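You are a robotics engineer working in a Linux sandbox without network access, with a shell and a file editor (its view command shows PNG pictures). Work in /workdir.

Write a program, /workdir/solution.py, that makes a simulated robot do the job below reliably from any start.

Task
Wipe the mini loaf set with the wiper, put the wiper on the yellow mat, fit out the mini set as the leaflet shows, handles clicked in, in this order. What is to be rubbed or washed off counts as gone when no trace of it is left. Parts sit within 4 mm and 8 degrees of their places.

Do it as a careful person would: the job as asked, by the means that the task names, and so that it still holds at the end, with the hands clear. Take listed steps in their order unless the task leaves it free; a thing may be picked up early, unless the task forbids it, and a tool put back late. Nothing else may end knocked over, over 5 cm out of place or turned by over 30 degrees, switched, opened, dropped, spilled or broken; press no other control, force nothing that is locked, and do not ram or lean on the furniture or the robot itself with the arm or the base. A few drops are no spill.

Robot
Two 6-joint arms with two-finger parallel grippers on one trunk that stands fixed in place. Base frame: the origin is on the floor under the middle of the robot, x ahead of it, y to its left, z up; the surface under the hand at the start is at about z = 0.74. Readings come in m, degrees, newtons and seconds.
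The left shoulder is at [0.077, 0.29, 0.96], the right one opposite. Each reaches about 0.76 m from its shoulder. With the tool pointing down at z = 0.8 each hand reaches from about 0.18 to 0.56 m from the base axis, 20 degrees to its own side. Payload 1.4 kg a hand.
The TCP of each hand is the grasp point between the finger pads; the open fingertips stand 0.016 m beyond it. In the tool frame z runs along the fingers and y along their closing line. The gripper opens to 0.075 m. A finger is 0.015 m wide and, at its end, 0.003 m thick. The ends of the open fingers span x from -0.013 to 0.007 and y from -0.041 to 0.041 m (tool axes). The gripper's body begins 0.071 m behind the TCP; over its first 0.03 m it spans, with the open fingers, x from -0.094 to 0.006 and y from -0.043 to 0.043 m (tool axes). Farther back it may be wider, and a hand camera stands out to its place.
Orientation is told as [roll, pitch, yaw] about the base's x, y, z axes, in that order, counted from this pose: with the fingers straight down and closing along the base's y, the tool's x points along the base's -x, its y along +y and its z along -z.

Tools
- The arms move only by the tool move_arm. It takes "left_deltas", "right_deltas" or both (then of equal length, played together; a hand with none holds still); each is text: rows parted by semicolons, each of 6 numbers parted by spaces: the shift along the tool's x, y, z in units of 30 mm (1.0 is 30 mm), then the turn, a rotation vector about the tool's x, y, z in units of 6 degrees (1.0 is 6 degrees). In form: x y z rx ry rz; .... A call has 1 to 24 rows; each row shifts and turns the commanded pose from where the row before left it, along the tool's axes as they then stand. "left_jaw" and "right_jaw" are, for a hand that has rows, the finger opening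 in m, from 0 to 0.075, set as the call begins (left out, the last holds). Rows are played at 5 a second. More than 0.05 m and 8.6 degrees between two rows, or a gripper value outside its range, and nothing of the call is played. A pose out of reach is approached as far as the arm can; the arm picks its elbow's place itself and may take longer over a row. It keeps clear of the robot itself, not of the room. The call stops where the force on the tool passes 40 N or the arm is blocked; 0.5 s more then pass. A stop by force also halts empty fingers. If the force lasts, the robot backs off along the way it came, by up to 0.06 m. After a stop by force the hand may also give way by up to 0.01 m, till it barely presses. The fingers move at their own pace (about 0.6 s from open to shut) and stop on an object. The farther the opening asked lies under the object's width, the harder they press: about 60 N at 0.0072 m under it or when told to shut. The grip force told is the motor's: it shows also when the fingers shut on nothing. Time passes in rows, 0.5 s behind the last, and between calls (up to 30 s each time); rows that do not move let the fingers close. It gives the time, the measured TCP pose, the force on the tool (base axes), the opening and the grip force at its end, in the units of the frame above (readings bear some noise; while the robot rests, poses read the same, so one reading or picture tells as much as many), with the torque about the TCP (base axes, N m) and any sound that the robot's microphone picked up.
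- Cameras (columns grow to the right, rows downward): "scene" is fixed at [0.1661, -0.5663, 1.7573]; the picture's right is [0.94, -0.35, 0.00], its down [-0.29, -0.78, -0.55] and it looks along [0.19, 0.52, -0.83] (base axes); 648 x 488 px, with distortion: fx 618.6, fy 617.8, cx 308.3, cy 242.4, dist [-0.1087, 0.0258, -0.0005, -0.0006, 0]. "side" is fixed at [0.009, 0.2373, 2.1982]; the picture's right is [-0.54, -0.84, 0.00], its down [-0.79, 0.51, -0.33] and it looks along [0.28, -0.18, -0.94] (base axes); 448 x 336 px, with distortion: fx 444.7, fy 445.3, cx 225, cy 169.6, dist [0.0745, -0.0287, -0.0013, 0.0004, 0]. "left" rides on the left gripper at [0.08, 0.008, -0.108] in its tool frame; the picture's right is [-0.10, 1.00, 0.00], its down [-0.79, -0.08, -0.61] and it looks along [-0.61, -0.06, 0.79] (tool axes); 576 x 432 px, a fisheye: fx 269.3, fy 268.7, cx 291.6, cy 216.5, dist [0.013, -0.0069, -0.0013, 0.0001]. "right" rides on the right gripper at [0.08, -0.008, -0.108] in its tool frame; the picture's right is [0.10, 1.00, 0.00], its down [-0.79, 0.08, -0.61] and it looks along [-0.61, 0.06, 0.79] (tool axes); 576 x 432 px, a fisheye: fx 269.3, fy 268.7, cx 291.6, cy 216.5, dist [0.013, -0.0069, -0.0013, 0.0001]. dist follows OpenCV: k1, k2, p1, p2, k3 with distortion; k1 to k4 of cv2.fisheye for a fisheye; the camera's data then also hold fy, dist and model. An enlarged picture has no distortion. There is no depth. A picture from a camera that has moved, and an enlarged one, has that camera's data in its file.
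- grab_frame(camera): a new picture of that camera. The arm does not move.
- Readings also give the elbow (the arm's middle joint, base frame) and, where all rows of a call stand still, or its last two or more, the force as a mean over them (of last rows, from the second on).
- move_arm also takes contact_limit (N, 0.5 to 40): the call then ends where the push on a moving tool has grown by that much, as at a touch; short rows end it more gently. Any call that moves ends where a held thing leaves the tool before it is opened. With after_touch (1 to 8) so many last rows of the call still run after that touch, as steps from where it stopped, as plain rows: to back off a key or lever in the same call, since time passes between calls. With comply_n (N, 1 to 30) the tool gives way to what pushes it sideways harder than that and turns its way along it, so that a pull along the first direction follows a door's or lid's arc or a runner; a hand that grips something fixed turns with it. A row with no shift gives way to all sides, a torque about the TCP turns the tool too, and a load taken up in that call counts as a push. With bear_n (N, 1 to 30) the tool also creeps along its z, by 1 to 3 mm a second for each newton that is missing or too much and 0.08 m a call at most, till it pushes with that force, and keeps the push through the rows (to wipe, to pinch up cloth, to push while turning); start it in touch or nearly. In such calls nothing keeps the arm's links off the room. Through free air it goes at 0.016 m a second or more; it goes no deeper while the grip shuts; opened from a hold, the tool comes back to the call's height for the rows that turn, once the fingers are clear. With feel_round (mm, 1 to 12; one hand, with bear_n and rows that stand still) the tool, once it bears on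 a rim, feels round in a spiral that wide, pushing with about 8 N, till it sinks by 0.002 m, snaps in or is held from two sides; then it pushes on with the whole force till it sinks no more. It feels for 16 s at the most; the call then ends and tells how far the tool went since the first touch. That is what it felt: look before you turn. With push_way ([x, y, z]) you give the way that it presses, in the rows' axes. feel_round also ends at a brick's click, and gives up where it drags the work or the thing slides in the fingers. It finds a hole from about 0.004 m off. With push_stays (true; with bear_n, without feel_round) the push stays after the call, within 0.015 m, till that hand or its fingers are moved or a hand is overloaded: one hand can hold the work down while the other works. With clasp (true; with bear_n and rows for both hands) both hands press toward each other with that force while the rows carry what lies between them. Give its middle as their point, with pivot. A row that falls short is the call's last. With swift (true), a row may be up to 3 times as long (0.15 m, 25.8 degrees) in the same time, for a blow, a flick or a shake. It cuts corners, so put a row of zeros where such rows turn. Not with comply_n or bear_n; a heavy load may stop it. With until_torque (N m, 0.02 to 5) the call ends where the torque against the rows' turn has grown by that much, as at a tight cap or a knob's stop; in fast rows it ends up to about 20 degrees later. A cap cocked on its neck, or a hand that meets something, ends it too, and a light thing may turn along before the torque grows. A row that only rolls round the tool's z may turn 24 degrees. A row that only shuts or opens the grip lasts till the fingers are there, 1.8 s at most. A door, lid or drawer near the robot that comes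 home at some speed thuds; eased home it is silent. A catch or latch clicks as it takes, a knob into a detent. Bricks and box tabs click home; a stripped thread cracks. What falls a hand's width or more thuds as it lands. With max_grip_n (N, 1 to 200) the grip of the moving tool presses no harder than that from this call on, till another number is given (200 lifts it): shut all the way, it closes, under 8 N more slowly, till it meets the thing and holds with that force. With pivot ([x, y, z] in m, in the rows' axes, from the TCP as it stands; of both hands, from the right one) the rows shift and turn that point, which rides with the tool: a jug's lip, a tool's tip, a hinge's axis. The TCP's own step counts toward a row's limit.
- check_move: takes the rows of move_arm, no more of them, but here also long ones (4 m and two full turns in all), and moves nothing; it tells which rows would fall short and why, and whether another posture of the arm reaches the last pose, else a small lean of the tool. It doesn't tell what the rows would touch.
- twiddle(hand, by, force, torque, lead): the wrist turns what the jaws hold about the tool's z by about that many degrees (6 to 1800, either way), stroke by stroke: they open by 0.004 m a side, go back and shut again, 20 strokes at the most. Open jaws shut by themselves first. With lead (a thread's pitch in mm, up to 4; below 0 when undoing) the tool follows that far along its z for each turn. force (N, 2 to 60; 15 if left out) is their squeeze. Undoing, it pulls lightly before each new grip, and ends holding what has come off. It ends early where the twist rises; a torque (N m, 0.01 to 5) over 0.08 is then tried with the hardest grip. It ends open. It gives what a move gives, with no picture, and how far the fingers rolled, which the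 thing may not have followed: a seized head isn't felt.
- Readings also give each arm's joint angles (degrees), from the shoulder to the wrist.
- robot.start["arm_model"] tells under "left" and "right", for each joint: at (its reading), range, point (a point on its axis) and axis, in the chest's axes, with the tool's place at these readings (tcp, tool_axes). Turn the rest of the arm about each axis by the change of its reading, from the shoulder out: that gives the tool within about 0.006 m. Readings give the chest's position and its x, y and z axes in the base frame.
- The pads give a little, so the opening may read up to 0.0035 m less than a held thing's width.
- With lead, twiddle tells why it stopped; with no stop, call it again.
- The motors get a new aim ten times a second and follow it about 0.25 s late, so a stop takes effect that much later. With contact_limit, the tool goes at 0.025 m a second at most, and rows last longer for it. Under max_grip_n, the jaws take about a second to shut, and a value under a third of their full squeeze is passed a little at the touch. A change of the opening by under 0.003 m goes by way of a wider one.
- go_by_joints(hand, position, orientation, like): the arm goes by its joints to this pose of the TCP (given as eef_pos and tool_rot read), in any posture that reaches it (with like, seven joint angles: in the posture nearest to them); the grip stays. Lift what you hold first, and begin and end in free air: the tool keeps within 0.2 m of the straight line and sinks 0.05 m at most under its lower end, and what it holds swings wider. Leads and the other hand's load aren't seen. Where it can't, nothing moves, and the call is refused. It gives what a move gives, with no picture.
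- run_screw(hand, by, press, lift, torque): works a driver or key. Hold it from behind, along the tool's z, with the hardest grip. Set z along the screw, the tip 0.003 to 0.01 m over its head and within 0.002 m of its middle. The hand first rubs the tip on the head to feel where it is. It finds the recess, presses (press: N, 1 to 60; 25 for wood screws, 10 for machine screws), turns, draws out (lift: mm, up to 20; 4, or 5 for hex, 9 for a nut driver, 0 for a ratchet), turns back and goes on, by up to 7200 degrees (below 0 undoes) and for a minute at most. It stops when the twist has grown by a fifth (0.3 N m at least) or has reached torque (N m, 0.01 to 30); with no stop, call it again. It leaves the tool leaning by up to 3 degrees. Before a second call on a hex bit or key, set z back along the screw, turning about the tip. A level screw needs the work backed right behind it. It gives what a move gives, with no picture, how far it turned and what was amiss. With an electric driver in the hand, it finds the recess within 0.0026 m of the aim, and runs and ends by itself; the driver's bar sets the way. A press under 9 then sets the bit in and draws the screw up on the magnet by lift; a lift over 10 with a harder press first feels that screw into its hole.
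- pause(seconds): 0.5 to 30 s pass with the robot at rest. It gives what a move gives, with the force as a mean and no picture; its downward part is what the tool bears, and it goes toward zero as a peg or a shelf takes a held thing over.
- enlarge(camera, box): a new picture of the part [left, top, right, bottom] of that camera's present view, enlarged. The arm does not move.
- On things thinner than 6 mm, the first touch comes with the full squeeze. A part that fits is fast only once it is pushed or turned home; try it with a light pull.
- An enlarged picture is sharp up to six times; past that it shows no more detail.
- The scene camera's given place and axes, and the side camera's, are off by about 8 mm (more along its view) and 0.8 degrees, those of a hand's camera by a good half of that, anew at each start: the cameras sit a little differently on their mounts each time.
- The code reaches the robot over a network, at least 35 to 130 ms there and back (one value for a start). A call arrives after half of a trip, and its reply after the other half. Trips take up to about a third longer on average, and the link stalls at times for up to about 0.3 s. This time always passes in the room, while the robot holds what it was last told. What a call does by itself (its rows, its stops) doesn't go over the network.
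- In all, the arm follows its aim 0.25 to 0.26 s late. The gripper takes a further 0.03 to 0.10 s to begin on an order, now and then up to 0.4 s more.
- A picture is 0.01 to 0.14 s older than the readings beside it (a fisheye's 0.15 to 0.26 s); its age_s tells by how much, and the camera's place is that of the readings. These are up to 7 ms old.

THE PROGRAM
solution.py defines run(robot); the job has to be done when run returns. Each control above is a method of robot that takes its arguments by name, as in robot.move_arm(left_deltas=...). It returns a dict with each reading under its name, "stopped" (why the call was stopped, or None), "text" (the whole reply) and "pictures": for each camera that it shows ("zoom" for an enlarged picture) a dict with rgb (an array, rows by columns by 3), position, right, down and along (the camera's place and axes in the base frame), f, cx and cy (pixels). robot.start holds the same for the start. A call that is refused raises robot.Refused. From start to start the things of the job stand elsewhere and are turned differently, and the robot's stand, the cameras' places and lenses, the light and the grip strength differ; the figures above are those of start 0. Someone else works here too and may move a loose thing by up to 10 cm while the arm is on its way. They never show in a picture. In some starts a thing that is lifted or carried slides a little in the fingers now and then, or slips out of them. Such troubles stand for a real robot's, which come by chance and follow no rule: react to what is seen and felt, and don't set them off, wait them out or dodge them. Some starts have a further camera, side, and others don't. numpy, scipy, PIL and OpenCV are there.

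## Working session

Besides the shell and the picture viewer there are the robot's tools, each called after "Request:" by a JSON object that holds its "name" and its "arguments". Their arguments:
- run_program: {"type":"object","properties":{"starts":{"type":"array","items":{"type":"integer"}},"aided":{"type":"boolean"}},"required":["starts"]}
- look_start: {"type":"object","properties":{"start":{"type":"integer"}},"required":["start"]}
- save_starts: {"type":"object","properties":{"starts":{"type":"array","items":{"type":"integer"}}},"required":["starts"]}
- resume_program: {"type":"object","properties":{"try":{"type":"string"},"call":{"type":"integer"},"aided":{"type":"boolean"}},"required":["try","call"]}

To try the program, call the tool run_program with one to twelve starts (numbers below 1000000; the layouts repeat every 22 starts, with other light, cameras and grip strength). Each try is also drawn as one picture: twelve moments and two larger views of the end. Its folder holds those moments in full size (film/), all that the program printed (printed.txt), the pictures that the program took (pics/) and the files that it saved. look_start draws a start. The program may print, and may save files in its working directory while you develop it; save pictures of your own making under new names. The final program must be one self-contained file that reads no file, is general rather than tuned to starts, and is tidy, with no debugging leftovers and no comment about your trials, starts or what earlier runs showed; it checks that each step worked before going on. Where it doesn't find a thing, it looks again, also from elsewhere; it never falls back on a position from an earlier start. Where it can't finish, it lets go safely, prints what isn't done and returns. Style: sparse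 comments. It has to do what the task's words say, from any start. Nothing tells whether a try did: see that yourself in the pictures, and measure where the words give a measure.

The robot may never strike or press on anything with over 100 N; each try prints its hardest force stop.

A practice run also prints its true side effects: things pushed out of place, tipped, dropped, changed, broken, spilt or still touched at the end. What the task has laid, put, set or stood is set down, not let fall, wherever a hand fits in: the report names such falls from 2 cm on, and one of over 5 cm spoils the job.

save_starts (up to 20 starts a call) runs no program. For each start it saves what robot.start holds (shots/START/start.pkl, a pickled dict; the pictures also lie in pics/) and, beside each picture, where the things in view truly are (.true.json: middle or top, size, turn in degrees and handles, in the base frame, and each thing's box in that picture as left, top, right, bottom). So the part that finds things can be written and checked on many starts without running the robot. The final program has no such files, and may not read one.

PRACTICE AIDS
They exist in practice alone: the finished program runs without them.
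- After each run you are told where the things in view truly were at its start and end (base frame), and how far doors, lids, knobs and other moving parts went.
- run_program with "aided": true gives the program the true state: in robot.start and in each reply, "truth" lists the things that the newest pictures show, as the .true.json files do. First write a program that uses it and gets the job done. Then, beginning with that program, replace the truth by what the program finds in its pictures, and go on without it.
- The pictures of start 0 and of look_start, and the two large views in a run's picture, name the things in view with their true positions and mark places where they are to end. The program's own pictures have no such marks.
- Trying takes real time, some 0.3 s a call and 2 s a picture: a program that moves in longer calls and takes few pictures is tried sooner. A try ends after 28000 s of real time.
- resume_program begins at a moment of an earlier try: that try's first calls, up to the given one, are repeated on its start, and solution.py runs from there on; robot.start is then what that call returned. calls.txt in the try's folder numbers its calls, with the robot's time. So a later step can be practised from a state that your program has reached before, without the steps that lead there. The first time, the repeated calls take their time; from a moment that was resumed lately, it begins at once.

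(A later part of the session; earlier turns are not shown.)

```bash
cd /workdir && cat src/c_shapes.py src/d_belief.py
```

```text
# ---------------------------------------------------------------- shapes (mm, z from the table or the thing's foot)

PITCH = 98.0
RIM_X, RIM_Y, RIM_Z, BEAD = 80.2, 37.3, 55.9, 2.3
TIN_X, TIN_Y, TIN_Z = 71.0, 28.0, 7.5
SOCKET_X, SOCKET_Y, SOCKET_Z = 40.0, 151.9, 46.7


def set_shape():
    s = Shape()
    bead = [(BEAD * np.cos(a), RIM_Z + BEAD * np.sin(a)) for a in np.radians(np.arange(-60, 300, 60))]
    for y in (-PITCH, 0, PITCH):
        for out, z in bead[:5]:
            for k in (-1, 1):
                s.line((7 - RIM_X, y + k * (RIM_Y + out), z), (RIM_X - 7, y + k * (RIM_Y + out), z), 'rim', n=14)
                s.line((k * (RIM_X + out), y - RIM_Y + 7, z), (k * (RIM_X + out), y + RIM_Y - 7, z), 'rim', n=9)
        rings = [oblong(-RIM_X - out, RIM_X + out, y - RIM_Y - out, y + RIM_Y + out, z) for out, z in bead]
        for i in range(3):
            s.band(rings[i], rings[i + 3])
        bottom = oblong(-TIN_X, TIN_X, y - TIN_Y, y + TIN_Y, TIN_Z)
        s.band(bottom, rings[5])
        s.face(*bottom)
        for k in (-1, 1):
            s.solid(-RIM_X, RIM_X, 0, k * 3.5, 0, 51, offset(0, y + k * TIN_Y, TIN_Z, turn('x', -k * 8)))
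            s.solid(0, k * 3.5, -RIM_Y, RIM_Y, 0, 51, offset(k * TIN_X, y, TIN_Z, turn('y', k * 8)))
    s.solid(-96, 90, -157, 157, 0, TIN_Z)
    s.solid(-96, -80, -157, 157, 0, 22)
    # the leaflet leans back from just behind the set
    s.solid(0, 350, -215, 215, -30, 0, offset(96, 0, 0, turn('y', -52)))
    for k in (-1, 1):
        for x, y, z in ((80.3, 147, SOCKET_Z), (77.8, 144.5, SOCKET_Z), (80.3, 147, 22)):
            s.line((k * x, -147, z), (k * x, 147, z), 'strap', n=36)
            s.line((-78, k * y, z), (78, k * y, z), 'strap', n=20)
        s.solid(-80.3, 80.3, k * 140, k * 147, 0, SOCKET_Z)
        for x in (-SOCKET_X, SOCKET_X):
            y = k * SOCKET_Y
            s.ring((x, y, SOCKET_Z), 5.1, 'socket', 12)
            s.ring((x, y, SOCKET_Z), 3.0, 'socket', 8)
            s.line((x, y, SOCKET_Z - 22), (x, y, SOCKET_Z - 2), 'socket', 5.1, n=4)
            s.line((np.sign(x) * 80.3, k * 147, 22), (np.sign(x) * 80.3, k * 147, SOCKET_Z), 'strap', n=5)
            s.box(x - 3.5, x + 3.5, k * 147, k * 155.5, 20, SOCKET_Z)
    s.band(oblong(-80.3, 80.3, -147, 147, 22), oblong(-80.3, 80.3, -147, 147, SOCKET_Z))
    return s


def floor_shape():
    s = Shape()
    for k in (-1, 1):
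        s.line((-67, k * 26.9, 6), (67, k * 26.9, 6), 'edge', n=26)
        s.line((k * 70, -24, 6), (k * 70, 24, 6), 'edge', n=12)
        for x in (18, 32, 46, 60):
            for y in (-14, 0, 14):
                s.ring((k * x, y, 6), 2.55, 'hole', 6)
        s.line((k * 4.5, -20, 23.8), (k * 4.5, 20, 23.8), 'cheek', n=10)
        for y in (-20, 20):
            s.line((k * 4.5, y, 6), (k * 4.5, y, 23.8), 'cheek', n=4)
    s.box(-4.5, 4.5, -20, 20, 6, 23.8)
    s.face(*oblong(-70, 70, -26.9, 26.9, 6))
    s.solid(-70, 70, -26.9, 26.9, 0, 6)
    return s


def lid_shape():
    s = Shape()
    for k in (-1, 1):
        s.line((-84, k * 41.9, 9.4), (84.5, k * 41.9, 9.4), 'edge', n=32)
        s.line((-84, k * 41.9, 0), (84.5, k * 41.9, 0), 'foot', n=16)
        s.line((84.5, k * 41.9, 1), (84.5, k * 41.9, 8.4), 'foot', n=3)
        s.line((-84, k * 20, 9.4), (-84, k * 41.9, 9.4), 'edge', n=6)
        for x in (-83.6, -81.1):
            s.line((x, k * 20, 10.4), (x, k * 20, 28.3), 'tab', n=4)
    s.line((84.5, -41.9, 9.4), (84.5, 41.9, 9.4), 'edge', n=24)
    for x in (-83.6, -81.1):
        s.line((x, -20, 29.3), (x, 20, 29.3), 'tab', n=8)
    for x in (-22.6, 25.4):
        s.ring((x, 0, 9.4), 1.85, 'hole', 8)
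    s.box(-84, 84.5, -41.9, 41.9, 0, 9.4)
    s.box(-83.6, -81.1, -20, 20, 9.4, 29.3)
    return s


def rack_shape():
    s = Shape()
    for z, tag, n in ((0, 'foot', 12), (18, 'edge', 24)):
        c = oblong(-55, 55, -130.7, 41, z)
        for i in range(4):
            s.line(c[i - 1], c[i], tag, n=n)
    s.box(-55, 55, -130.7, 41, 0, 18)
    return s


def divider_shape():
    s = Shape()
    for x in (-0.8, 0.8):
        c = [(x, -27.7, 0), (x, 27.7, 0), (x, 31.4, 40), (x, -31.4, 40)]
        for i in range(4):
            s.line(c[i - 1], c[i], 'edge', n=16 if i % 2 else 12)
    s.block(oblong(-0.8, 0.8, -27.7, 27.7, 0), oblong(-0.8, 0.8, -31.4, 31.4, 40))
    s.solid(-0.8, 0.8, -31.4, 31.4, 0, 40)
    return s


def handle_shape():
    s = Shape()
    for k in (-1, 1):
        s.line((k * SOCKET_X, 0, 3), (k * SOCKET_X, 0, 53), 'leg', 2.4, n=16)
        s.line((k * 31, 0, 61), (k * 35, 0, 61), 'neck', 2.4, n=2)
        s.line((k * SOCKET_X, -0.6, 1.4), (k * SOCKET_X, 0.6, 1.4), 'tip', 1.4, n=4)
        end = Shape()
        end.ring((0, 0, 0), 7.3, 'end', 14)
        s.add(end, offset(k * 31, 0, 61, turn('y', 90)))
    s.line((-29, 0, 61), (29, 0, 61), 'grip', 7.4, n=16)
    s.block(oblong(-30, 30, -5, 5, 56), oblong(-30, 30, -5, 5, 66))
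    s.solid(-42, 42, -2.4, 2.4, 0, 63)
    s.solid(-31, 31, -7, 7, 54, 68)
    return s


SLOTS = offset(np.array([-38, 0, 38]), 0, 4)
HOLES = offset(0, np.array([-70, -112]), 4)


def loaded_rack_shape():
    s = rack_shape()
    for shape, places in ((divider_shape(), SLOTS), (handle_shape(), HOLES)):
        for T in places:
            s.add(shape, T)
    return s


def block_shape(x, y, low, high):
    s = Shape()
    s.solid(-x, x, -y, y, low, high)
    return s


def finger_shape(width):
    """The outline of the open fingers that their camera sees, in the tool's frame."""
    s, y = Shape(), width / MM / 2
    for k in (-1, 1):
        outer = [(x, k * (y + t), z) for x, t, z in
                 ((6.1, 3.35, 13.8), (6.3, 5.65, 0), (6.55, 7.63, -11.8), (7.25, 23.1, -50.8), (7.45, 24, -63))]
        for a, b, n in zip(outer, outer[1:], (5, 5, 18, 5)):
            s.line(a, b, 'edge', n=n)
        s.line((6.05, k * (y + 1.2), 15.8), (6.05, k * (y + 2.4), 15.8), 'tip', n=2)
        if width > 0.05:
            s.line((-12.2, k * (y + 0.26), 8), (-39.2, k * (y + 1.93), -22), 'edge', n=12)
    return s


def gripper_faces(width):
    """The fingers and the body, a little stouter than they are, in the tool's frame."""
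    s, y = Shape(), width / MM / 2
    for k in (-1, 1):
        cuts = [oblong(back, 7.5, k * (y + inner), k * (y + outer), z) for z, back, inner, outer in
                ((17, -7, -0.8, 4.2), (-12, -33, -0.3, 9), (-30, -55, 0, 16.5), (-51, -95, 0, 25), (-72, -95, 0, 26))]
        for lower, upper in zip(cuts, cuts[1:]):
            s.block(lower, upper)
    s.box(-95, 9, -56, 56, -62, -105)
    return s.faces


# ---------------------------------------------------------------- what is known

class Belief:
    """One Gaussian over the errors of the arms, the cameras and the things."""

    def __init__(self):
        self.cov, self.parts = np.zeros((0, 0)), []

    def renew(self, part, cov):
        if part not in self.parts:
            part.slots = np.arange(len(cov)) + len(self.cov)
            self.cov = np.pad(self.cov, (0, len(cov)))
            self.parts.append(part)
        self.cov[part.slots], self.cov[:, part.slots] = 0, 0
        self.loosen(part.slots, cov)

    def loosen(self, slots, cov, keep=1.0):
        self.cov[slots] *= keep
        self.cov[:, slots] *= keep
        self.cov[np.ix_(slots, slots)] += cov

    def slope(self, predict, parts):
        H, back = np.zeros((6, len(self.cov))), inv(predict())
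        for part in parts:
            for slot, step in zip(part.slots, 1e-6 * np.eye(len(part.slots))):
                part.nudge(step)
                H[:, slot] = untwist(back @ predict()) / 1e-6
                part.nudge(-step)
        return H

    def measure(self, predict, parts, noise, fitter):
        """Gives the expected pose and its covariance to fitter and takes up the fit that it returns."""
        prior, H = predict(), self.slope(predict, parts)
        link = self.cov @ H.T
        S = H @ link + 1e-14 * np.eye(6)
        fit = fitter(prior, S + noise)
        if fit:
            weigh = inv(S + noise)
            goal = prior @ twist(S @ weigh @ untwist(inv(prior) @ fit.T))
            for _ in range(3):
                step = link @ np.linalg.solve(S, untwist(inv(predict()) @ goal))
                for part in self.parts:
                    part.nudge(step[part.slots])
            gain = link @ weigh
            self.cov -= gain @ (S + noise - fit.cov) @ gain.T
        return fit


class Thing:
    """A rigid thing. Its place is in the frame of what holds it (an arm, another thing or the base); None when lost."""

    def __init__(self, kind):
        self.kind, self.name, self.shape = kind, kind.name, kind.shape
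        self.place = self.holder = None
        self.done = False

    @property
    def pose(self):
        return self.place if self.holder is None else self.holder.pose @ self.place

    def points(self):
        return apply(self.pose, self.shape.P)

    def nudge(self, step):
        if self.place is not None:
            self.place = self.place @ twist(step)


class FixedCamera:
    def __init__(self, name, picture, belief):
        self.name, self.lens = name, View(picture)
        self.camera = self.lens.told
        belief.renew(self, spread([6, 6, 12], 0.6))

    def nudge(self, step):
        self.camera = self.camera @ twist(step)

    def faces(self):
        return NO_FACES
```

```bash
cd /workdir && cat src/e_arm.py src/f_kinds.py
```

```text
# ---------------------------------------------------------------- arms

LINKS = np.array([0.264, 0.2522, 0.074])
HAND = np.array([0.044, 0.0, 0.1664])
BACKLASH = np.radians(0.14)
FRICTION = np.radians([0.27, 0.38, 0.24, 0.12, 0.22, 0.27])


def joint_angles(T):
    """Angles of the six joints for tool poses in the shoulder's frame, and the degrees left before a limit."""
    x, z = T[..., :3, 0], T[..., :3, 2]
    W = T[..., :3, 3] - T[..., :3, :3] @ HAND
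    swing = np.arctan2(W[..., 1], W[..., 0])
    c, s, (upper, fore, wrist) = np.cos(swing), np.sin(swing), LINKS
    pitch = np.arctan2(z[..., 0] * c + z[..., 1] * s, -z[..., 2])
    r, h = np.hypot(W[..., 0], W[..., 1]) - wrist * np.sin(pitch) - 0.02, W[..., 2] + wrist * np.cos(pitch)
    stretch = (r * r + h * h - upper ** 2 - fore ** 2) / (2 * upper * fore)
    elbow = np.arccos(np.clip(stretch, -1, 0.97))
    shoulder = np.arctan2(r, h) - np.arctan2(fore * np.sin(elbow), upper + fore * np.cos(elbow))
    ahead = np.stack([c * np.cos(pitch), s * np.cos(pitch), np.sin(pitch)], -1)
    q = np.stack([swing, shoulder, elbow, np.pi - pitch - shoulder - elbow, np.arcsin(z[..., 1] * c - z[..., 0] * s),
                  np.arctan2((np.cross(x, ahead) * z).sum(-1), -(ahead * x).sum(-1))], -1)
    d = np.degrees(q)
    left = [(0.95 - stretch) * 120, 150 - d[..., 2], 82 - np.abs(d[..., 3] - 13.76), 80 - np.abs(d[..., 4]),
            111 - np.abs(d[..., 5]), 100 - np.abs(d[..., 0])]
    return q, np.min(left, 0)


def linkage(q):
    """Tool poses in the shoulder's frame for angles of the joints."""
    bends, d = np.cumsum(q[..., 1:4], -1), np.degrees(q)
    r, h = 0.02 + np.sin(bends) @ LINKS, np.cos(bends) @ LINKS
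    R = turn('z', d[..., 0]) @ turn('y', d[..., 1:4].sum(-1) - 180) @ turn('x', d[..., 4]) @ DOWN @ turn('z', d[..., 5])
    return frame(np.stack([r * np.cos(q[..., 0]), r * np.sin(q[..., 0]), h], -1) + R @ HAND, R)


class Arm:
    """An arm with its camera. It learns how its true pose differs from its readings and moves by the true one."""
    DRIFT = spread(0.5, 0.1)

    def __init__(self, robot, name, belief):
        self.robot, self.name, self.belief = robot, name, belief
        self.side = s = 1 if name == 'left' else -1
        self.shoulder = frame([0.06, 0.3 * s, 0.96])
        self.lens = View(robot.start['pictures'][name])
        axes = [[-0.0976 * s, 0.9952, 0], [-0.7867, -0.0772 * s, -0.6124], [-0.6095, -0.0597 * s, 0.7905]]
        self.mount = frame([0.08, 0.0078 * s, -0.1074], Rotation.from_matrix(np.transpose(axes)).as_matrix())
        # joint zeros, sag of three joints, the base's place, the camera's seat, and what changes from move to move
        self.errors = np.r_[np.zeros(6), 0, 0.02, 0.035, np.zeros(18)]
        belief.renew(self, block_diag(np.diag(np.radians([1, 1.5, 1.5, 2.5, 2, 2]) ** 2), 0.02 ** 2 * np.eye(3),
                                      spread(7, 0.4), spread([2.7, 2.7, 6], 0.3), self.DRIFT))
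        self.q, self.rested, self.held, self.parked = None, True, None, False
        self.read(robot.start)
        self.command, self.meant, self.bias, self.adrift = self.reading, self.q, np.zeros(6), True

    def nudge(self, step):
        self.errors = self.errors + step

    def read(self, reply):
        R = Rotation.from_euler('xyz', reply[self.name + '_tool_rot'], degrees=True).as_matrix() @ DOWN
        self.reading = frame(reply[self.name + '_eef_pos'], R)
        q = joint_angles(inv(self.shoulder) @ self.reading)[0]
        if self.q is not None:
            q[0] = np.clip(self.q[0], q[0] - BACKLASH, q[0] + BACKLASH)
        self.q, self.width = q, reply[self.name + '_gripper_width']
        self.force = np.array(reply[self.name + '_wrist_force'])

    def misreading(self, q):
        """By how much the joints truly stand beyond their readings."""
        levers = np.sin(np.cumsum(q[..., 1:4], -1)) * (LINKS + [0, 0, 0.056])
        error = np.zeros_like(q) + self.errors[:6]
        error[..., 1:4] += self.errors[6:9] * np.cumsum(levers[..., ::-1], -1)[..., ::-1]
        return error

    def placed(self, q):
        """The true poses of the tool at these readings of the joints."""
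        return self.shoulder @ twist(self.errors[9:15]) @ linkage(q + self.misreading(q)) @ twist(self.errors[21:])

    def angles(self, T):
        """The readings at which the tool truly has the poses T, and the degrees left before a limit."""
        true, slack = joint_angles(inv(self.shoulder @ twist(self.errors[9:15])) @ T @ inv(twist(self.errors[21:])))
        return true - self.misreading(true - self.misreading(true)), slack

    @property
    def pose(self):
        return self.placed(self.q)

    @property
    def eye(self):
        return self.mount @ twist(self.errors[15:21])

    @property
    def camera(self):
        return self.pose @ self.eye

    def faces(self):
        return apply(inv(self.eye), gripper_faces(self.width))

    def send(self, commands, jaw=None, **options):
        """Plays commanded poses as rows; False where the call was cut short."""
        self.heard, self.rested, self.parked = '', False, False
        for first in range(0, len(commands), 24):
            rows = []
            for T in commands[first:first + 24]:
                step = untwist(inv(self.command) @ T) / np.repeat([0.03, np.radians(6)], 3)
                rows.append(' '.join('%.5f' % v for v in step))
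                self.command = T
            if jaw is not None:
                options[self.name + '_jaw'] = float(jaw)
            reply = self.robot.move_arm(**{self.name + '_deltas': ';'.join(rows)}, **options)
            self.heard += reply['text']
            self.read(reply)
            if reply['stopped']:
                self.command, self.meant, self.adrift = self.reading, self.q, True
                return False
        return True

    def play(self, path, free=True, **options):
        """Follows joint angles, leading each joint by its friction; in free air it learns the lead."""
        start, before, swing, commands = self.pose, self.q, self.q[0], [self.command]
        for q in path:
            way = np.tanh((q - before) / np.radians(0.08))
            T = self.shoulder @ linkage(q + self.bias + way * FRICTION)
            n = int(max(np.divide(gap(commands[-1], T), (48, 8.4)))) + 1
            commands += [between(commands[-1], T, (i + 1) / n) for i in range(n)]
            before, swing = q, np.clip(swing, q[0] - 3 * BACKLASH, q[0] + 3 * BACKLASH)
        self.q = np.r_[swing, self.q[1:]]
        whole = self.send(commands[1:], **options)
        log_move(self, path, way, free)  # dev
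        moved = gap(start, self.pose)[0]
        if whole:
            self.meant = path[-1]
            if free:
                self.bias = np.clip(self.bias * np.exp(-moved / 200) + 0.6 * (self.meant - self.q), -0.02, 0.02)
        keep = np.exp(-0.02 - moved / 80)
        self.errors[21:] *= keep
        self.belief.loosen(self.slots[21:], (1 - keep ** 2) * self.DRIFT, keep)
        return whole

    def line(self, *goals, step=15, **options):
        """Straight ways through true poses, at most step mm a row."""
        path, A = [], self.placed(self.meant)
        for B in goals:
            n = int(max(np.divide(gap(A, B), (step, min(7, step / 2))))) + 1
            path += [between(A, B, (i + 1) / n) for i in range(n)]
            A = B
        return self.play(self.angles(np.array(path))[0], **options)

    def reach(self, goal, mm=1.2, tries=3):
        for _ in range(tries):
            self.line(goal, step=12)
            if gap(self.pose, goal)[0] < mm:
                break

    def jaws(self, opening, **options):
        return self.send([self.command], opening, **options)

    def regain(self):
        """Makes the commanded pose known again; the hand has to be in free air."""
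        angles = Rotation.from_matrix(self.command[:3, :3] @ DOWN).as_euler('xyz', degrees=True)
        try:
            self.read(self.robot.go_by_joints(hand=self.name, position=self.command[:3, 3].tolist(),
                                              orientation=angles.tolist()))
            self.adrift, self.rested, self.bias = False, False, np.zeros(6)
        except self.robot.Refused:
            pass


# ---------------------------------------------------------------- keeping clear

def hand_balls(opening):
    """Centres and radii of balls along the edges of the fingers, the gripper's body, the wrist and the camera."""
    y, balls = opening / MM / 2, []
    for z, back, thick in ((15, -7, 3), (8, -13, 4.3), (0, -19, 5.7), (-10, -28, 7.5), (-22, -41, 12),
                           (-36, -62, 17.5), (-50, -84, 23)):
        for k in (-1, 1):
            balls += [(x, k * (y + t), z, 1) for x, t in ((6, 1), (6, thick - 1), (back / 2, thick - 1), (back, 1.5))]
    side = max(y + 14, 38)
    balls += [(x, k * side, z, 13) for x in (-2, -30, -58, -86) for k in (-1, 0, 1) for z in (-72, -94)]
    balls += [(-44, 0, -130, 38), (-85, 0, -125, 22), (-44, 0, -175, 50), (87, 0, -116, 21)]
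    balls += [(x, 0, -122, 9) for x in (10, 30, 50)]
    balls = np.array(balls, float) * MM
    return balls[:, :3], balls[:, 3]


class Room:
    """The solid boxes of things as they stand, and the table."""

    def __init__(self, things, table=TABLE):
        self.table = table
        self.seats = np.concatenate([np.zeros((0, 4, 4))] + [t.pose @ t.shape.seats for t in things])
        self.halves = np.concatenate([np.zeros((0, 3))] + [t.shape.halves for t in things])

    def clearance(self, P, radii=0.0):
        """In mm and up to 30, for each group of balls; the last axis but one runs over a group."""
        least = np.minimum(P[..., 2] - self.table - radii, 0.03).astype(np.float32)
        radii, flat_least = np.broadcast_to(radii, least.shape).ravel(), least.reshape(-1)
        x, y, z = P.reshape(-1, 3).T.astype(np.float32)
        for T, half in zip(self.seats, self.halves):
            c, size = T[:3, 3], np.abs(T[:3, :3]) @ half + 0.03
            near = np.flatnonzero(z - radii < c[2] + size[2])
            near = near[(np.abs(x[near] - c[0]) < size[0] + radii[near]) & (np.abs(y[near] - c[1]) < size[1] + radii[near])]
            out = np.abs((np.stack([x[near], y[near], z[near]], 1) - c) @ T[:3, :3]) - half
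            d = norm(np.maximum(out, 0), axis=1) + np.minimum(out.max(1), 0) - radii[near]
            flat_least[near] = np.minimum(flat_least[near], d)
        return least.min(-1) / MM

    def strain(self, arm, T, opening, least=0.0):
        """What speaks against tool poses: nearness to the arm's limits and to things; infinite where they fail."""
        slack = arm.angles(T)[1]
        cost, fine = np.full(slack.shape, np.inf), slack > 0
        centres, radii = hand_balls(opening)
        clear = self.clearance(apply(T[fine], centres), radii) - least
        cost[fine] = np.where(clear > 0, (np.maximum(24 - slack[fine], 0) / 10) ** 2 + (np.maximum(5 - clear, 0) / 3) ** 2,
                              np.inf)
        return cost


# ---------------------------------------------------------------- kinds of things

HALF_TURN = offset(R=turn('z', 180))
ON_TABLE = spread([3, 3, 0.3], [0.1, 0.1, 2])


class Kind:
    """A shape with the turns to try when it is sought, and the tool poses by which it can be held."""

    def __init__(self, name, shape, yaws=None, grips=None, cost=None, opening=0.0, thickness=0.0, least=0.55):
        self.name, self.shape, self.yaws, self.least = name, shape, yaws, least
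        self.grips, self.cost, self.opening, self.thickness = grips, cost, opening, thickness


def plate_grips(x, heights, shifts, leans):
    """Grips from above on an upright plate that faces along x."""
    z, shift, lean, way = grid(heights, shifts, leans, (-1, 1))
    return tips(x, way * shift, z, 90 * way, lean), ((lean - 20) / 16) ** 2 + shift / 12 + (z - min(heights)) / 6


def handle_grips():
    shift, lean, roll, way = grid((0, -10), (15, 28, 38, 46), (-55, -45, -35, -20, 0, 20, 35, 45, 55), (-1, 1))
    grips = offset(z=61, R=turn('x', roll)) @ tips(way * (shift + 11 * np.tan(np.radians(lean))), 0, -10, 90 - 90 * way, lean)
    return grips, ((lean - 25) / 18) ** 2 + ((np.abs(roll) - 15) / 30) ** 2 - shift / 20


ROUND, SQUARE = np.arange(-90, 90, 4), np.arange(-24, 25, 3)
SET = Kind('loaf set', set_shape(), SQUARE, least=0.4)
RACK = Kind('rack', rack_shape(), SQUARE, least=0.45)
FLOOR = Kind('false floor', floor_shape(), ROUND, *plate_grips(0, (13, 16), (0, 9), (12, 20, 27, 33)), 0.03, 0.009)
DIVIDER = Kind('divider', divider_shape(), ROUND, *plate_grips(0, (26, 29), (0, 10), (12, 20, 28, 35, 41)), 0.018, 0.0016)
LID = Kind('lid', lid_shape(), ROUND, *plate_grips(-82.3, (15.5,), (0,), (8, 16, 25, 34)), 0.024, 0.0024)
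HANDLE = Kind('handle', handle_shape(), ROUND, *handle_grips(), 0.029, 0.0146)
CLOTH = Kind('wiper', block_shape(60, 60, -10, 85), opening=0.06, thickness=0.002)


def reddish(rgb):
    r, g, b = np.moveaxis(rgb.astype(float) + 3, -1, 0)
    return (r > 1.65 * g) & (r > 1.3 * b) & (b > 0.75 * g)


def yellowish(rgb):
    r, g, b = np.moveaxis(rgb.astype(float) + 3, -1, 0)
    return (g > 1.65 * b) & (r > g) & (r < 1.65 * g)


def largest_patch(mask, least):
    """The largest patch of a mask once its thin parts are gone; None if it has too few cells."""
    labels, n = ndimage.label(cv2.morphologyEx(mask.astype(np.uint8), cv2.MORPH_OPEN, np.ones((3, 3), np.uint8)))
    sizes = np.bincount(labels.ravel(), minlength=2)[1:]
    return labels == sizes.argmax() + 1 if sizes.max() >= least else None
```

```bash
cd /workdir && cat src/g_cell.py src/h_hands.py
```

```text
# ---------------------------------------------------------------- looking

BENCH = np.array([0.24, 0.78, -0.48, 0.56])


class Astray(Exception):
    """A thing is not where it was thought to be."""

    def __init__(self, thing):
        self.thing = thing


class Stuck(Exception):
    """The job cannot go on."""


def around(point, reach):
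    return np.repeat(point[:2], 2) + np.array([-1, 1, -1, 1]) * reach


class Cell:
    """The robot, its cameras and the things that they have shown."""

    def __init__(self, robot):
        self.robot, self.belief, self.things = robot, Belief(), []
        self.left, self.right = self.arms = [Arm(robot, name, self.belief) for name in ('left', 'right')]
        self.fixed = [FixedCamera(name, robot.start['pictures'][name], self.belief)
                      for name in ('scene', 'side') if name in robot.start['pictures']]
        self.set, self.rack, self.cloth, self.mat = Thing(SET), Thing(RACK), Thing(CLOTH), None
        self.floors, self.dividers, self.lids = ([Thing(kind) for _ in range(3)] for kind in (FLOOR, DIVIDER, LID))
        self.handles = [Thing(HANDLE), Thing(HANDLE)]

    def known(self, *but):
        return [thing for thing in self.things if thing.place is not None and thing not in but]

    def room(self, *but):
        return Room([thing for thing in self.known(*but) if not isinstance(thing.holder, Arm)])

    def put(self, thing, place, cov, holder=None):
        thing.place, thing.holder = place, holder
        self.belief.renew(thing, cov)
        for arm in self.arms:
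            arm.held = thing if holder is arm else None if arm.held is thing else arm.held
        if thing not in self.things:
            self.things.append(thing)

    def lose(self, thing):
        self.put(thing, None, ON_TABLE)
        thing.done = False

    def doubt(self, thing, cov):
        self.belief.loosen(thing.slots, cov)

    def picture(self, eye, points=None):
        """A new picture; with points in the base frame, an enlarged one round them."""
        reply = None
        if not all(arm.rested for arm in self.arms):
            rest = self.robot.pause(seconds=0.5)
            for arm in self.arms:
                arm.read(rest)
                arm.rested = True
        if points is not None:
            P = apply(inv(eye.camera), points)
            uv = eye.lens.project(P[eye.lens.in_sight(P)])
            if len(uv):
                size = np.array([eye.lens.w, eye.lens.h])
                half = np.clip(np.ptp(uv, axis=0).max() / 2 + 12, 40, 160)
                middle = np.clip((uv.min(0) + uv.max(0)) / 2, half, size - half)
                reply = self.robot.enlarge(camera=eye.name, box=[int(v) for v in (*middle - half, *middle + half)])
        reply = reply or self.robot.grab_frame(camera=eye.name)
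        view = View(reply['pictures'].get('zoom') or reply['pictures'][eye.name])
        view.eye, view.cover = eye, eye.faces()
        return view

    def cover(self, eye, *but):
        back = inv(eye.camera)
        return np.concatenate([NO_FACES] + [apply(back @ other.pose, other.shape.faces) for other in self.known(*but)])

    def see(self, view, thing, shape=None):
        """Fits a thing to a picture and learns from it; None where it doesn't show as expected."""
        eye, cover, shape = view.eye, self.cover(view.eye, thing), shape or thing.shape

        def fitter(prior, cov):
            fit = locate(view, shape, prior, cov, cover)
            good = fit.score > thing.kind.least and fit.tab > 0.4 and fit.count > 24 and fit.off < 6
            note_fit(self, view, thing, shape, prior, fit, cover, good)  # dev
            return fit if good else None

        noise = spread(0.5, 0.2) if view.fisheye else spread(0.2, 0.1)
        parts = {eye, thing, thing.holder or thing}
        return self.belief.measure(lambda: inv(eye.camera) @ thing.pose, parts, noise, fitter)

    def see_fingers(self, view):
        arm = view.eye

        def fitter(prior, cov):
            fit = locate(view, finger_shape(arm.width), prior, cov)
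            note('fingers', arm.name, 'score %.2f off %.1f' % (fit.score, fit.off), mmdeg(inv(prior) @ fit.T))  # dev
            return fit if fit.score > 0.5 else None

        view.cover = NO_FACES
        self.belief.measure(lambda: inv(arm.eye), [arm], spread(0.3, 0.15), fitter)
        view.cover = arm.faces()

    def look(self, arm, thing, *others):
        """Learns from a wide picture of the set and the things, then from a close one of the first."""
        view = self.picture(arm)
        for other in (self.set, *others):
            self.see(view, other)
        wide = self.see(view, thing)
        return bool(self.see(self.picture(arm, thing.points()), thing) or wide)

    def search(self, view, lost, area):
        """Looks for lost things of one kind on the table, and enters those that a close picture bears out."""
        eye, kind = view.eye, lost[0].kind
        shape = loaded_rack_shape() if kind is RACK else kind.shape
        taken = [box for thing in self.known() for box in apply(thing.pose, thing.shape.corners())]
        rough = spread([4, 4, 2], [1, 1, 2.5])

        def judge(picture, T):
            fit = locate(picture, shape, inv(eye.camera) @ T, rough, self.cover(eye), tries=2)
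            T = eye.camera @ fit.T
            return (2 * fit.score + fit.tab) / 3 * (fit.count > 40), flat(*T[:2, 3], yaw_of(T))

        def free(T):
            return self.room().clearance(apply(T, kind.shape.P[::3])) > -9

        found = sightings(view, eye.camera, shape, flat(0, 0), area, kind.yaws, taken, 3 + 3 * len(lost))
        ranked = sorted((judge(view, T) for T in found if free(T)), key=lambda pair: -pair[0])
        for score, T in ranked:
            if lost and score > kind.least - 0.1 and free(T):
                close = view if kind is SET else self.picture(eye, apply(T, shape.P))
                turns = (T, T @ HALF_TURN) if kind is LID else (T,)
                score, T = max((judge(close, pose) for pose in turns), key=lambda pair: pair[0])
                note('search', eye.name, kind.name, '%.2f' % score, T[:2, 3] * 1000, '%.0f' % yaw_of(T))  # dev
                if score > kind.least + 0.05:
                    self.put(lost[0], T, spread([15, 15, 0.3], [0.1, 0.1, 3]))
                    if self.see(close, lost[0], shape):
                        lost = lost[1:]
                    else:
                        self.lose(lost[0])

    def plan_view(self, view, z, area=BENCH, cell=2 * MM):
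        """Points of a level grid, their colours, and which of them the picture has."""
        points = level_grid(area, z, cell)
        return (points, *view.colours(apply(inv(view.eye.camera), points)))

    def search_mat(self, view):
        points, rgb, shown = self.plan_view(view, TABLE + 4 * MM)
        patch = largest_patch(cv2.erode((shown & (yellowish(rgb) | reddish(rgb))).astype(np.uint8), np.ones((9, 9))), 3000)
        if patch is not None:
            patch = cv2.dilate(patch.astype(np.uint8), np.ones((9, 9))) & yellowish(rgb)
            centre, size, yaw = cv2.minAreaRect((points[patch > 0, :2] / MM).astype(np.float32))
            note('mat', view.eye.name, np.round(centre), np.round(size), round(yaw))  # dev
            if min(size) > 150 and max(size) < 260:
                self.mat = Thing(Kind('mat', block_shape(size[0] / 2, size[1] / 2, 0, 4)))
                self.put(self.mat, flat(*np.multiply(centre, MM), yaw), ON_TABLE)

    def cloth_cells(self, view, z=TABLE + 10 * MM):
        """Where the picture shows the cloth, as points at about its height."""
        points, rgb, shown = self.plan_view(view, z)
        patch = largest_patch(shown & reddish(rgb), 350)
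        return None if patch is None else points[patch]


# ---------------------------------------------------------------- moving things

STILL = np.eye(4)[None]
LIFT = offset(z=np.array([0, 22, 50]))


class Place:
    """Poses for a thing in a holder's frame, the shifts on the way there, and slants that it may have in the hand."""

    def __init__(self, holder, poses, steps=LIFT, slants=STILL):
        self.holder, self.poses, self.steps, self.slants = holder, poses, steps, slants

    @property
    def origin(self):
        return np.eye(4) if self.holder is None else self.holder.pose


class Route:
    """An arm and a grip that take a thing, slanted as given, to a pose of a place."""

    def __init__(self, cost, thing, arm=None, grip=None, start=None, place=None, pose=None, end=None):
        self.cost, self.thing, self.arm, self.grip = cost, thing, arm, grip
        self.start, self.place, self.pose, self.end = start, place, pose, end

    def at(self, x=0.0, y=0.0, z=0.0):
        """The tool's pose with the thing shifted by so many mm from its place."""
        return self.place.origin @ offset(x, y, z) @ self.pose @ self.end @ inv(self.thing.place)

    def miss(self):
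        """The thing's shift from its place in mm."""
        return (inv(self.place.origin) @ self.thing.pose - self.pose)[:3, 3] / MM


def slants(*degrees):
    return offset(z=9) @ offset(R=turn('y', np.array(degrees))) @ offset(z=-9)


SLANTS = slants(0, -3, 3, -6, 6)


class Hands(Cell):

    def travel(self, arm, goal, jaw=None):
        """Goes by the joints, with the shoulder raised as far as what lies between asks for."""
        if not arm.held and jaw is None:
            jaw = arm.width
        for other in self.arms:
            if other is not arm and not other.parked and goal is not self.parking[arm.side]:
                self.park(other)
        room, (centres, radii) = self.room(), hand_balls(max(arm.width, jaw or 0))
        if arm.held:
            load = apply(arm.held.place, np.r_[arm.held.shape.P[::4], arm.held.shape.corners().reshape(-1, 3)])
            centres, radii = np.r_[centres, load], np.r_[radii, np.zeros(len(load))]
        a, b, t = arm.meant, arm.angles(goal)[0], np.linspace(0, 1, 41)[:, None]
        ways = []
        for lift in np.radians([0, 3, 6, 10, 15, 22]):
            wait = min(0.12, lift)
            way = a + (b - a) * np.clip((t - wait) / (1 - 2 * wait), 0, 1)
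            way[:, 1:2] -= lift * np.minimum(1, np.minimum(t, 1 - t) / 0.2)
            poses = arm.placed(way)
            clear = room.clearance(apply(poses, centres), radii)
            need = np.min([clear[i] + 0.25 * norm(poses[:, :3, 3] - poses[i, :3, 3], axis=1) / MM for i in (0, -1)], 0)
            ways.append((min(0, (clear - np.minimum(need, 22) + 2).min()), way, poses))
            if ways[-1][0] == 0:
                break
        _, way, poses = max(ways, key=lambda found: found[0])
        note('travel', arm.name, 'lifts', [round(float(w[0])) for w in ways], goal[:3, 3] * 1000)  # dev
        rows = np.cumsum([0] + [max(*np.divide(gap(A, B), (36, 7.2)), 1e-6) for A, B in zip(poses, poses[1:])])
        share = np.linspace(0, 1, int(rows[-1] * 1.1) + 3)[1:]
        share -= 0.08 / np.pi * np.sin(2 * np.pi * share)
        path = np.transpose([np.interp(share * rows[-1], rows, joint) for joint in way.T])
        if arm.adrift and room.clearance(apply(arm.pose, centres), radii) > 20:
            arm.regain()
        for _ in range(3):
            if arm.play(path, jaw=jaw):
                break
            self.check(arm)
            path = path[norm(path - arm.q, axis=1).argmin():]
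        self.check(arm)

    parking = {side: tool([0.16, 0.525 * side, 0.98], 66 * side, 5) for side in (-1, 1)}

    def park(self, *arms):
        for arm in arms:
            if not arm.parked:
                self.travel(arm, self.parking[arm.side])
                arm.parked = True

    def check(self, arm):
        """Raises Astray where the fingers have nothing between them any more."""
        thing = arm.held
        if thing and arm.width < 0.4 * thing.kind.thickness:
            note('SLIPPED', thing.name, arm.width, thing.pose[:3, 3] * 1000)  # dev
            raise Astray(thing)

    def lookouts(self, near=None):
        """Pictures from one place after the other, each with the area worth searching."""
        if near is not None:
            for arm in self.arms:
                if not arm.parked:
                    yield self.picture(arm), around(near, 0.13)
        self.park(*self.arms)
        for camera in self.fixed:
            yield self.picture(camera), BENCH
        spots = np.transpose(grid((0.38, 0.58), (-0.32, -0.1, 0.12, 0.34)))
        for x, y in sorted(spots, key=lambda spot: 0 if near is None else norm(spot - near[:2])):
            arm = self.left if y > 0 else self.right
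            self.travel(arm, tool([0.16 + 0.6 * x, y, 0.9], -20 * arm.side * (abs(y) < 0.2), 50 * x - 19), 0.075)
            view = self.picture(arm)
            if self.set.place is not None:
                self.see(view, self.set)
            yield view, around((x, y), 0.2)

    def find(self, things, near=None):
        for view, area in self.lookouts(near):
            for kind in dict.fromkeys(thing.kind for thing in things):
                lost = [thing for thing in things if thing.kind is kind and thing.place is None]
                if lost and (kind is SET or self.set.place is not None):
                    self.search(view, lost, area)
            if self.mat is None and self.set.place is not None:
                self.search_mat(view)
            if self.mat and all(thing.place is not None for thing in things):
                return True
        return False

    def toil(self, arm, thing, place, room):
        """The cost of each grip at each pose of a place, and the slant that goes with it."""
        kind = thing.kind
        poses = place.origin @ place.steps @ (place.poses[:, None] @ place.slants)[:, :, None]
        cost = room.strain(arm, poses @ kind.grips[:, None, None, None], kind.opening).max(-1)
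        cost += (np.degrees(np.arccos(place.slants[:, 2, 2])) / 3) ** 2
        return cost.min(-1), cost.argmin(-1)

    def plan(self, thing, goal, stands=()):
        """The best route to the goal, or the first of two that lead there by way of a stand."""
        room, kind = self.room(thing), thing.kind
        slotted = kind is DIVIDER and thing.holder is not None
        here = Place(thing.holder, thing.place[None], LIFT, SLANTS if slotted else STILL)
        out, into = ([self.toil(arm, thing, place, room) for arm in self.arms] for place in (here, goal))
        take, bring = (np.array([cost.min(1) for cost, _ in ends]) + kind.cost / 2 for ends in (out, into))
        best = Route(np.inf, thing)
        for place in (goal, *stands):
            if place is not goal and (best.cost < 6 or not np.isfinite(take).any()):
                break
            there = into if place is goal else [self.toil(arm, thing, place, room) for arm in self.arms]
            costs = np.array([cost for cost, _ in there]) + kind.cost[:, None] / 2
            total = take[..., None] + costs
            if place is not goal:
                total += 6 + (bring[..., None] + costs).min((0, 1)) + norm(place.poses[:, :2, 3] - thing.place[:2, 3], axis=1)
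            if total.size and total.min() < best.cost:
                a, g, p = np.unravel_index(total.argmin(), total.shape)
                best = Route(total.min(), thing, self.arms[a], kind.grips[g], here.slants[out[a][1][g, 0]],
                             place, place.poses[p], place.slants[there[a][1][g, p]])
        return best

    def table_stands(self, thing):
        """Free places among those that the job's things took up at the start."""
        poses = flat(*grid(np.arange(0.3, 0.62, 0.03), np.arange(-0.2, 0.5, 0.045), np.arange(-180, 180, 22.5)))
        P = apply(poses, thing.shape.P[::3])
        inside = (P[..., :2] @ self.bounds[:, :2].T + self.bounds[:, 2]).max((1, 2)) < 0.02
        clear = Room(self.known(thing), 0).clearance(P[inside]) > 14
        return Place(None, poses[inside][clear], LIFT[::2])

    def pick(self, route):
        """Takes a thing up; False where it stands so differently that the route has to be planned anew."""
        arm, thing, kind = route.arm, route.thing, route.thing.kind
        planned = thing.pose
        self.travel(arm, raised(planned @ route.start @ route.grip, 45), kind.opening)
        if thing.holder is None:
            self.doubt(thing, spread([4, 4, 0], [0, 0, 2]))
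        if not self.look(arm, thing, *{thing.holder} - {None, self.set}):
            raise Astray(thing)
        if np.any(np.greater(gap(planned, thing.pose), (14, 8))):
            return False
        pose = thing.pose @ route.start
        arm.line(raised(pose @ route.grip, 20))
        arm.reach(pose @ route.grip, 1.8, 2)
        note('grip at', mmdeg(inv(pose @ route.grip) @ arm.pose), arm.force)  # dev
        arm.jaws(0)
        note('shut', thing.name, arm.width, mmdeg(inv(pose @ route.grip) @ arm.pose))  # dev
        if not 0.4 * kind.thickness < arm.width < kind.thickness + 0.003:
            arm.jaws(kind.opening)
            arm.line(raised(pose @ route.grip, 50))
            self.doubt(thing, spread([6, 6, 1], [1, 1, 4]))
            return False
        place = inv(arm.pose) @ pose
        place[1, 3] = inv(route.grip)[1, 3]
        self.put(thing, place, spread(1.2, 1.5), arm)
        arm.line(raised(pose @ route.grip, 22), step=8)
        arm.line(raised(pose @ route.grip, 50))
        self.check(arm)
        return True

    def look_held(self, arm, *others):
        """Finds how the thing sits in the fingers now."""
        thing = arm.held
        for doubt in (spread(1.5, 1.5), spread(6, 8)):
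            self.doubt(thing, doubt)
            if self.look(arm, thing, *others):
                return True
            self.check(arm)
        return False

    def release(self, route, cov):
        """Lets the thing go at its place and draws the hand up."""
        arm, thing = route.arm, route.thing
        arm.jaws(thing.kind.opening)
        pose = inv(route.place.origin) @ thing.pose
        self.put(thing, flat(*pose[:2, 3], yaw_of(pose), route.pose[2, 3]), cov, route.place.holder)
        arm.line(raised(arm.pose, 20), raised(arm.pose, 48), step=12)

    def set_down(self, route):
        arm = route.arm
        self.travel(arm, route.at(z=25))
        self.look_held(arm)
        arm.line(route.at(z=6), step=10)
        arm.line(route.at(z=-3), step=5, free=False)
        self.check(arm)
        self.release(route, ON_TABLE)
```

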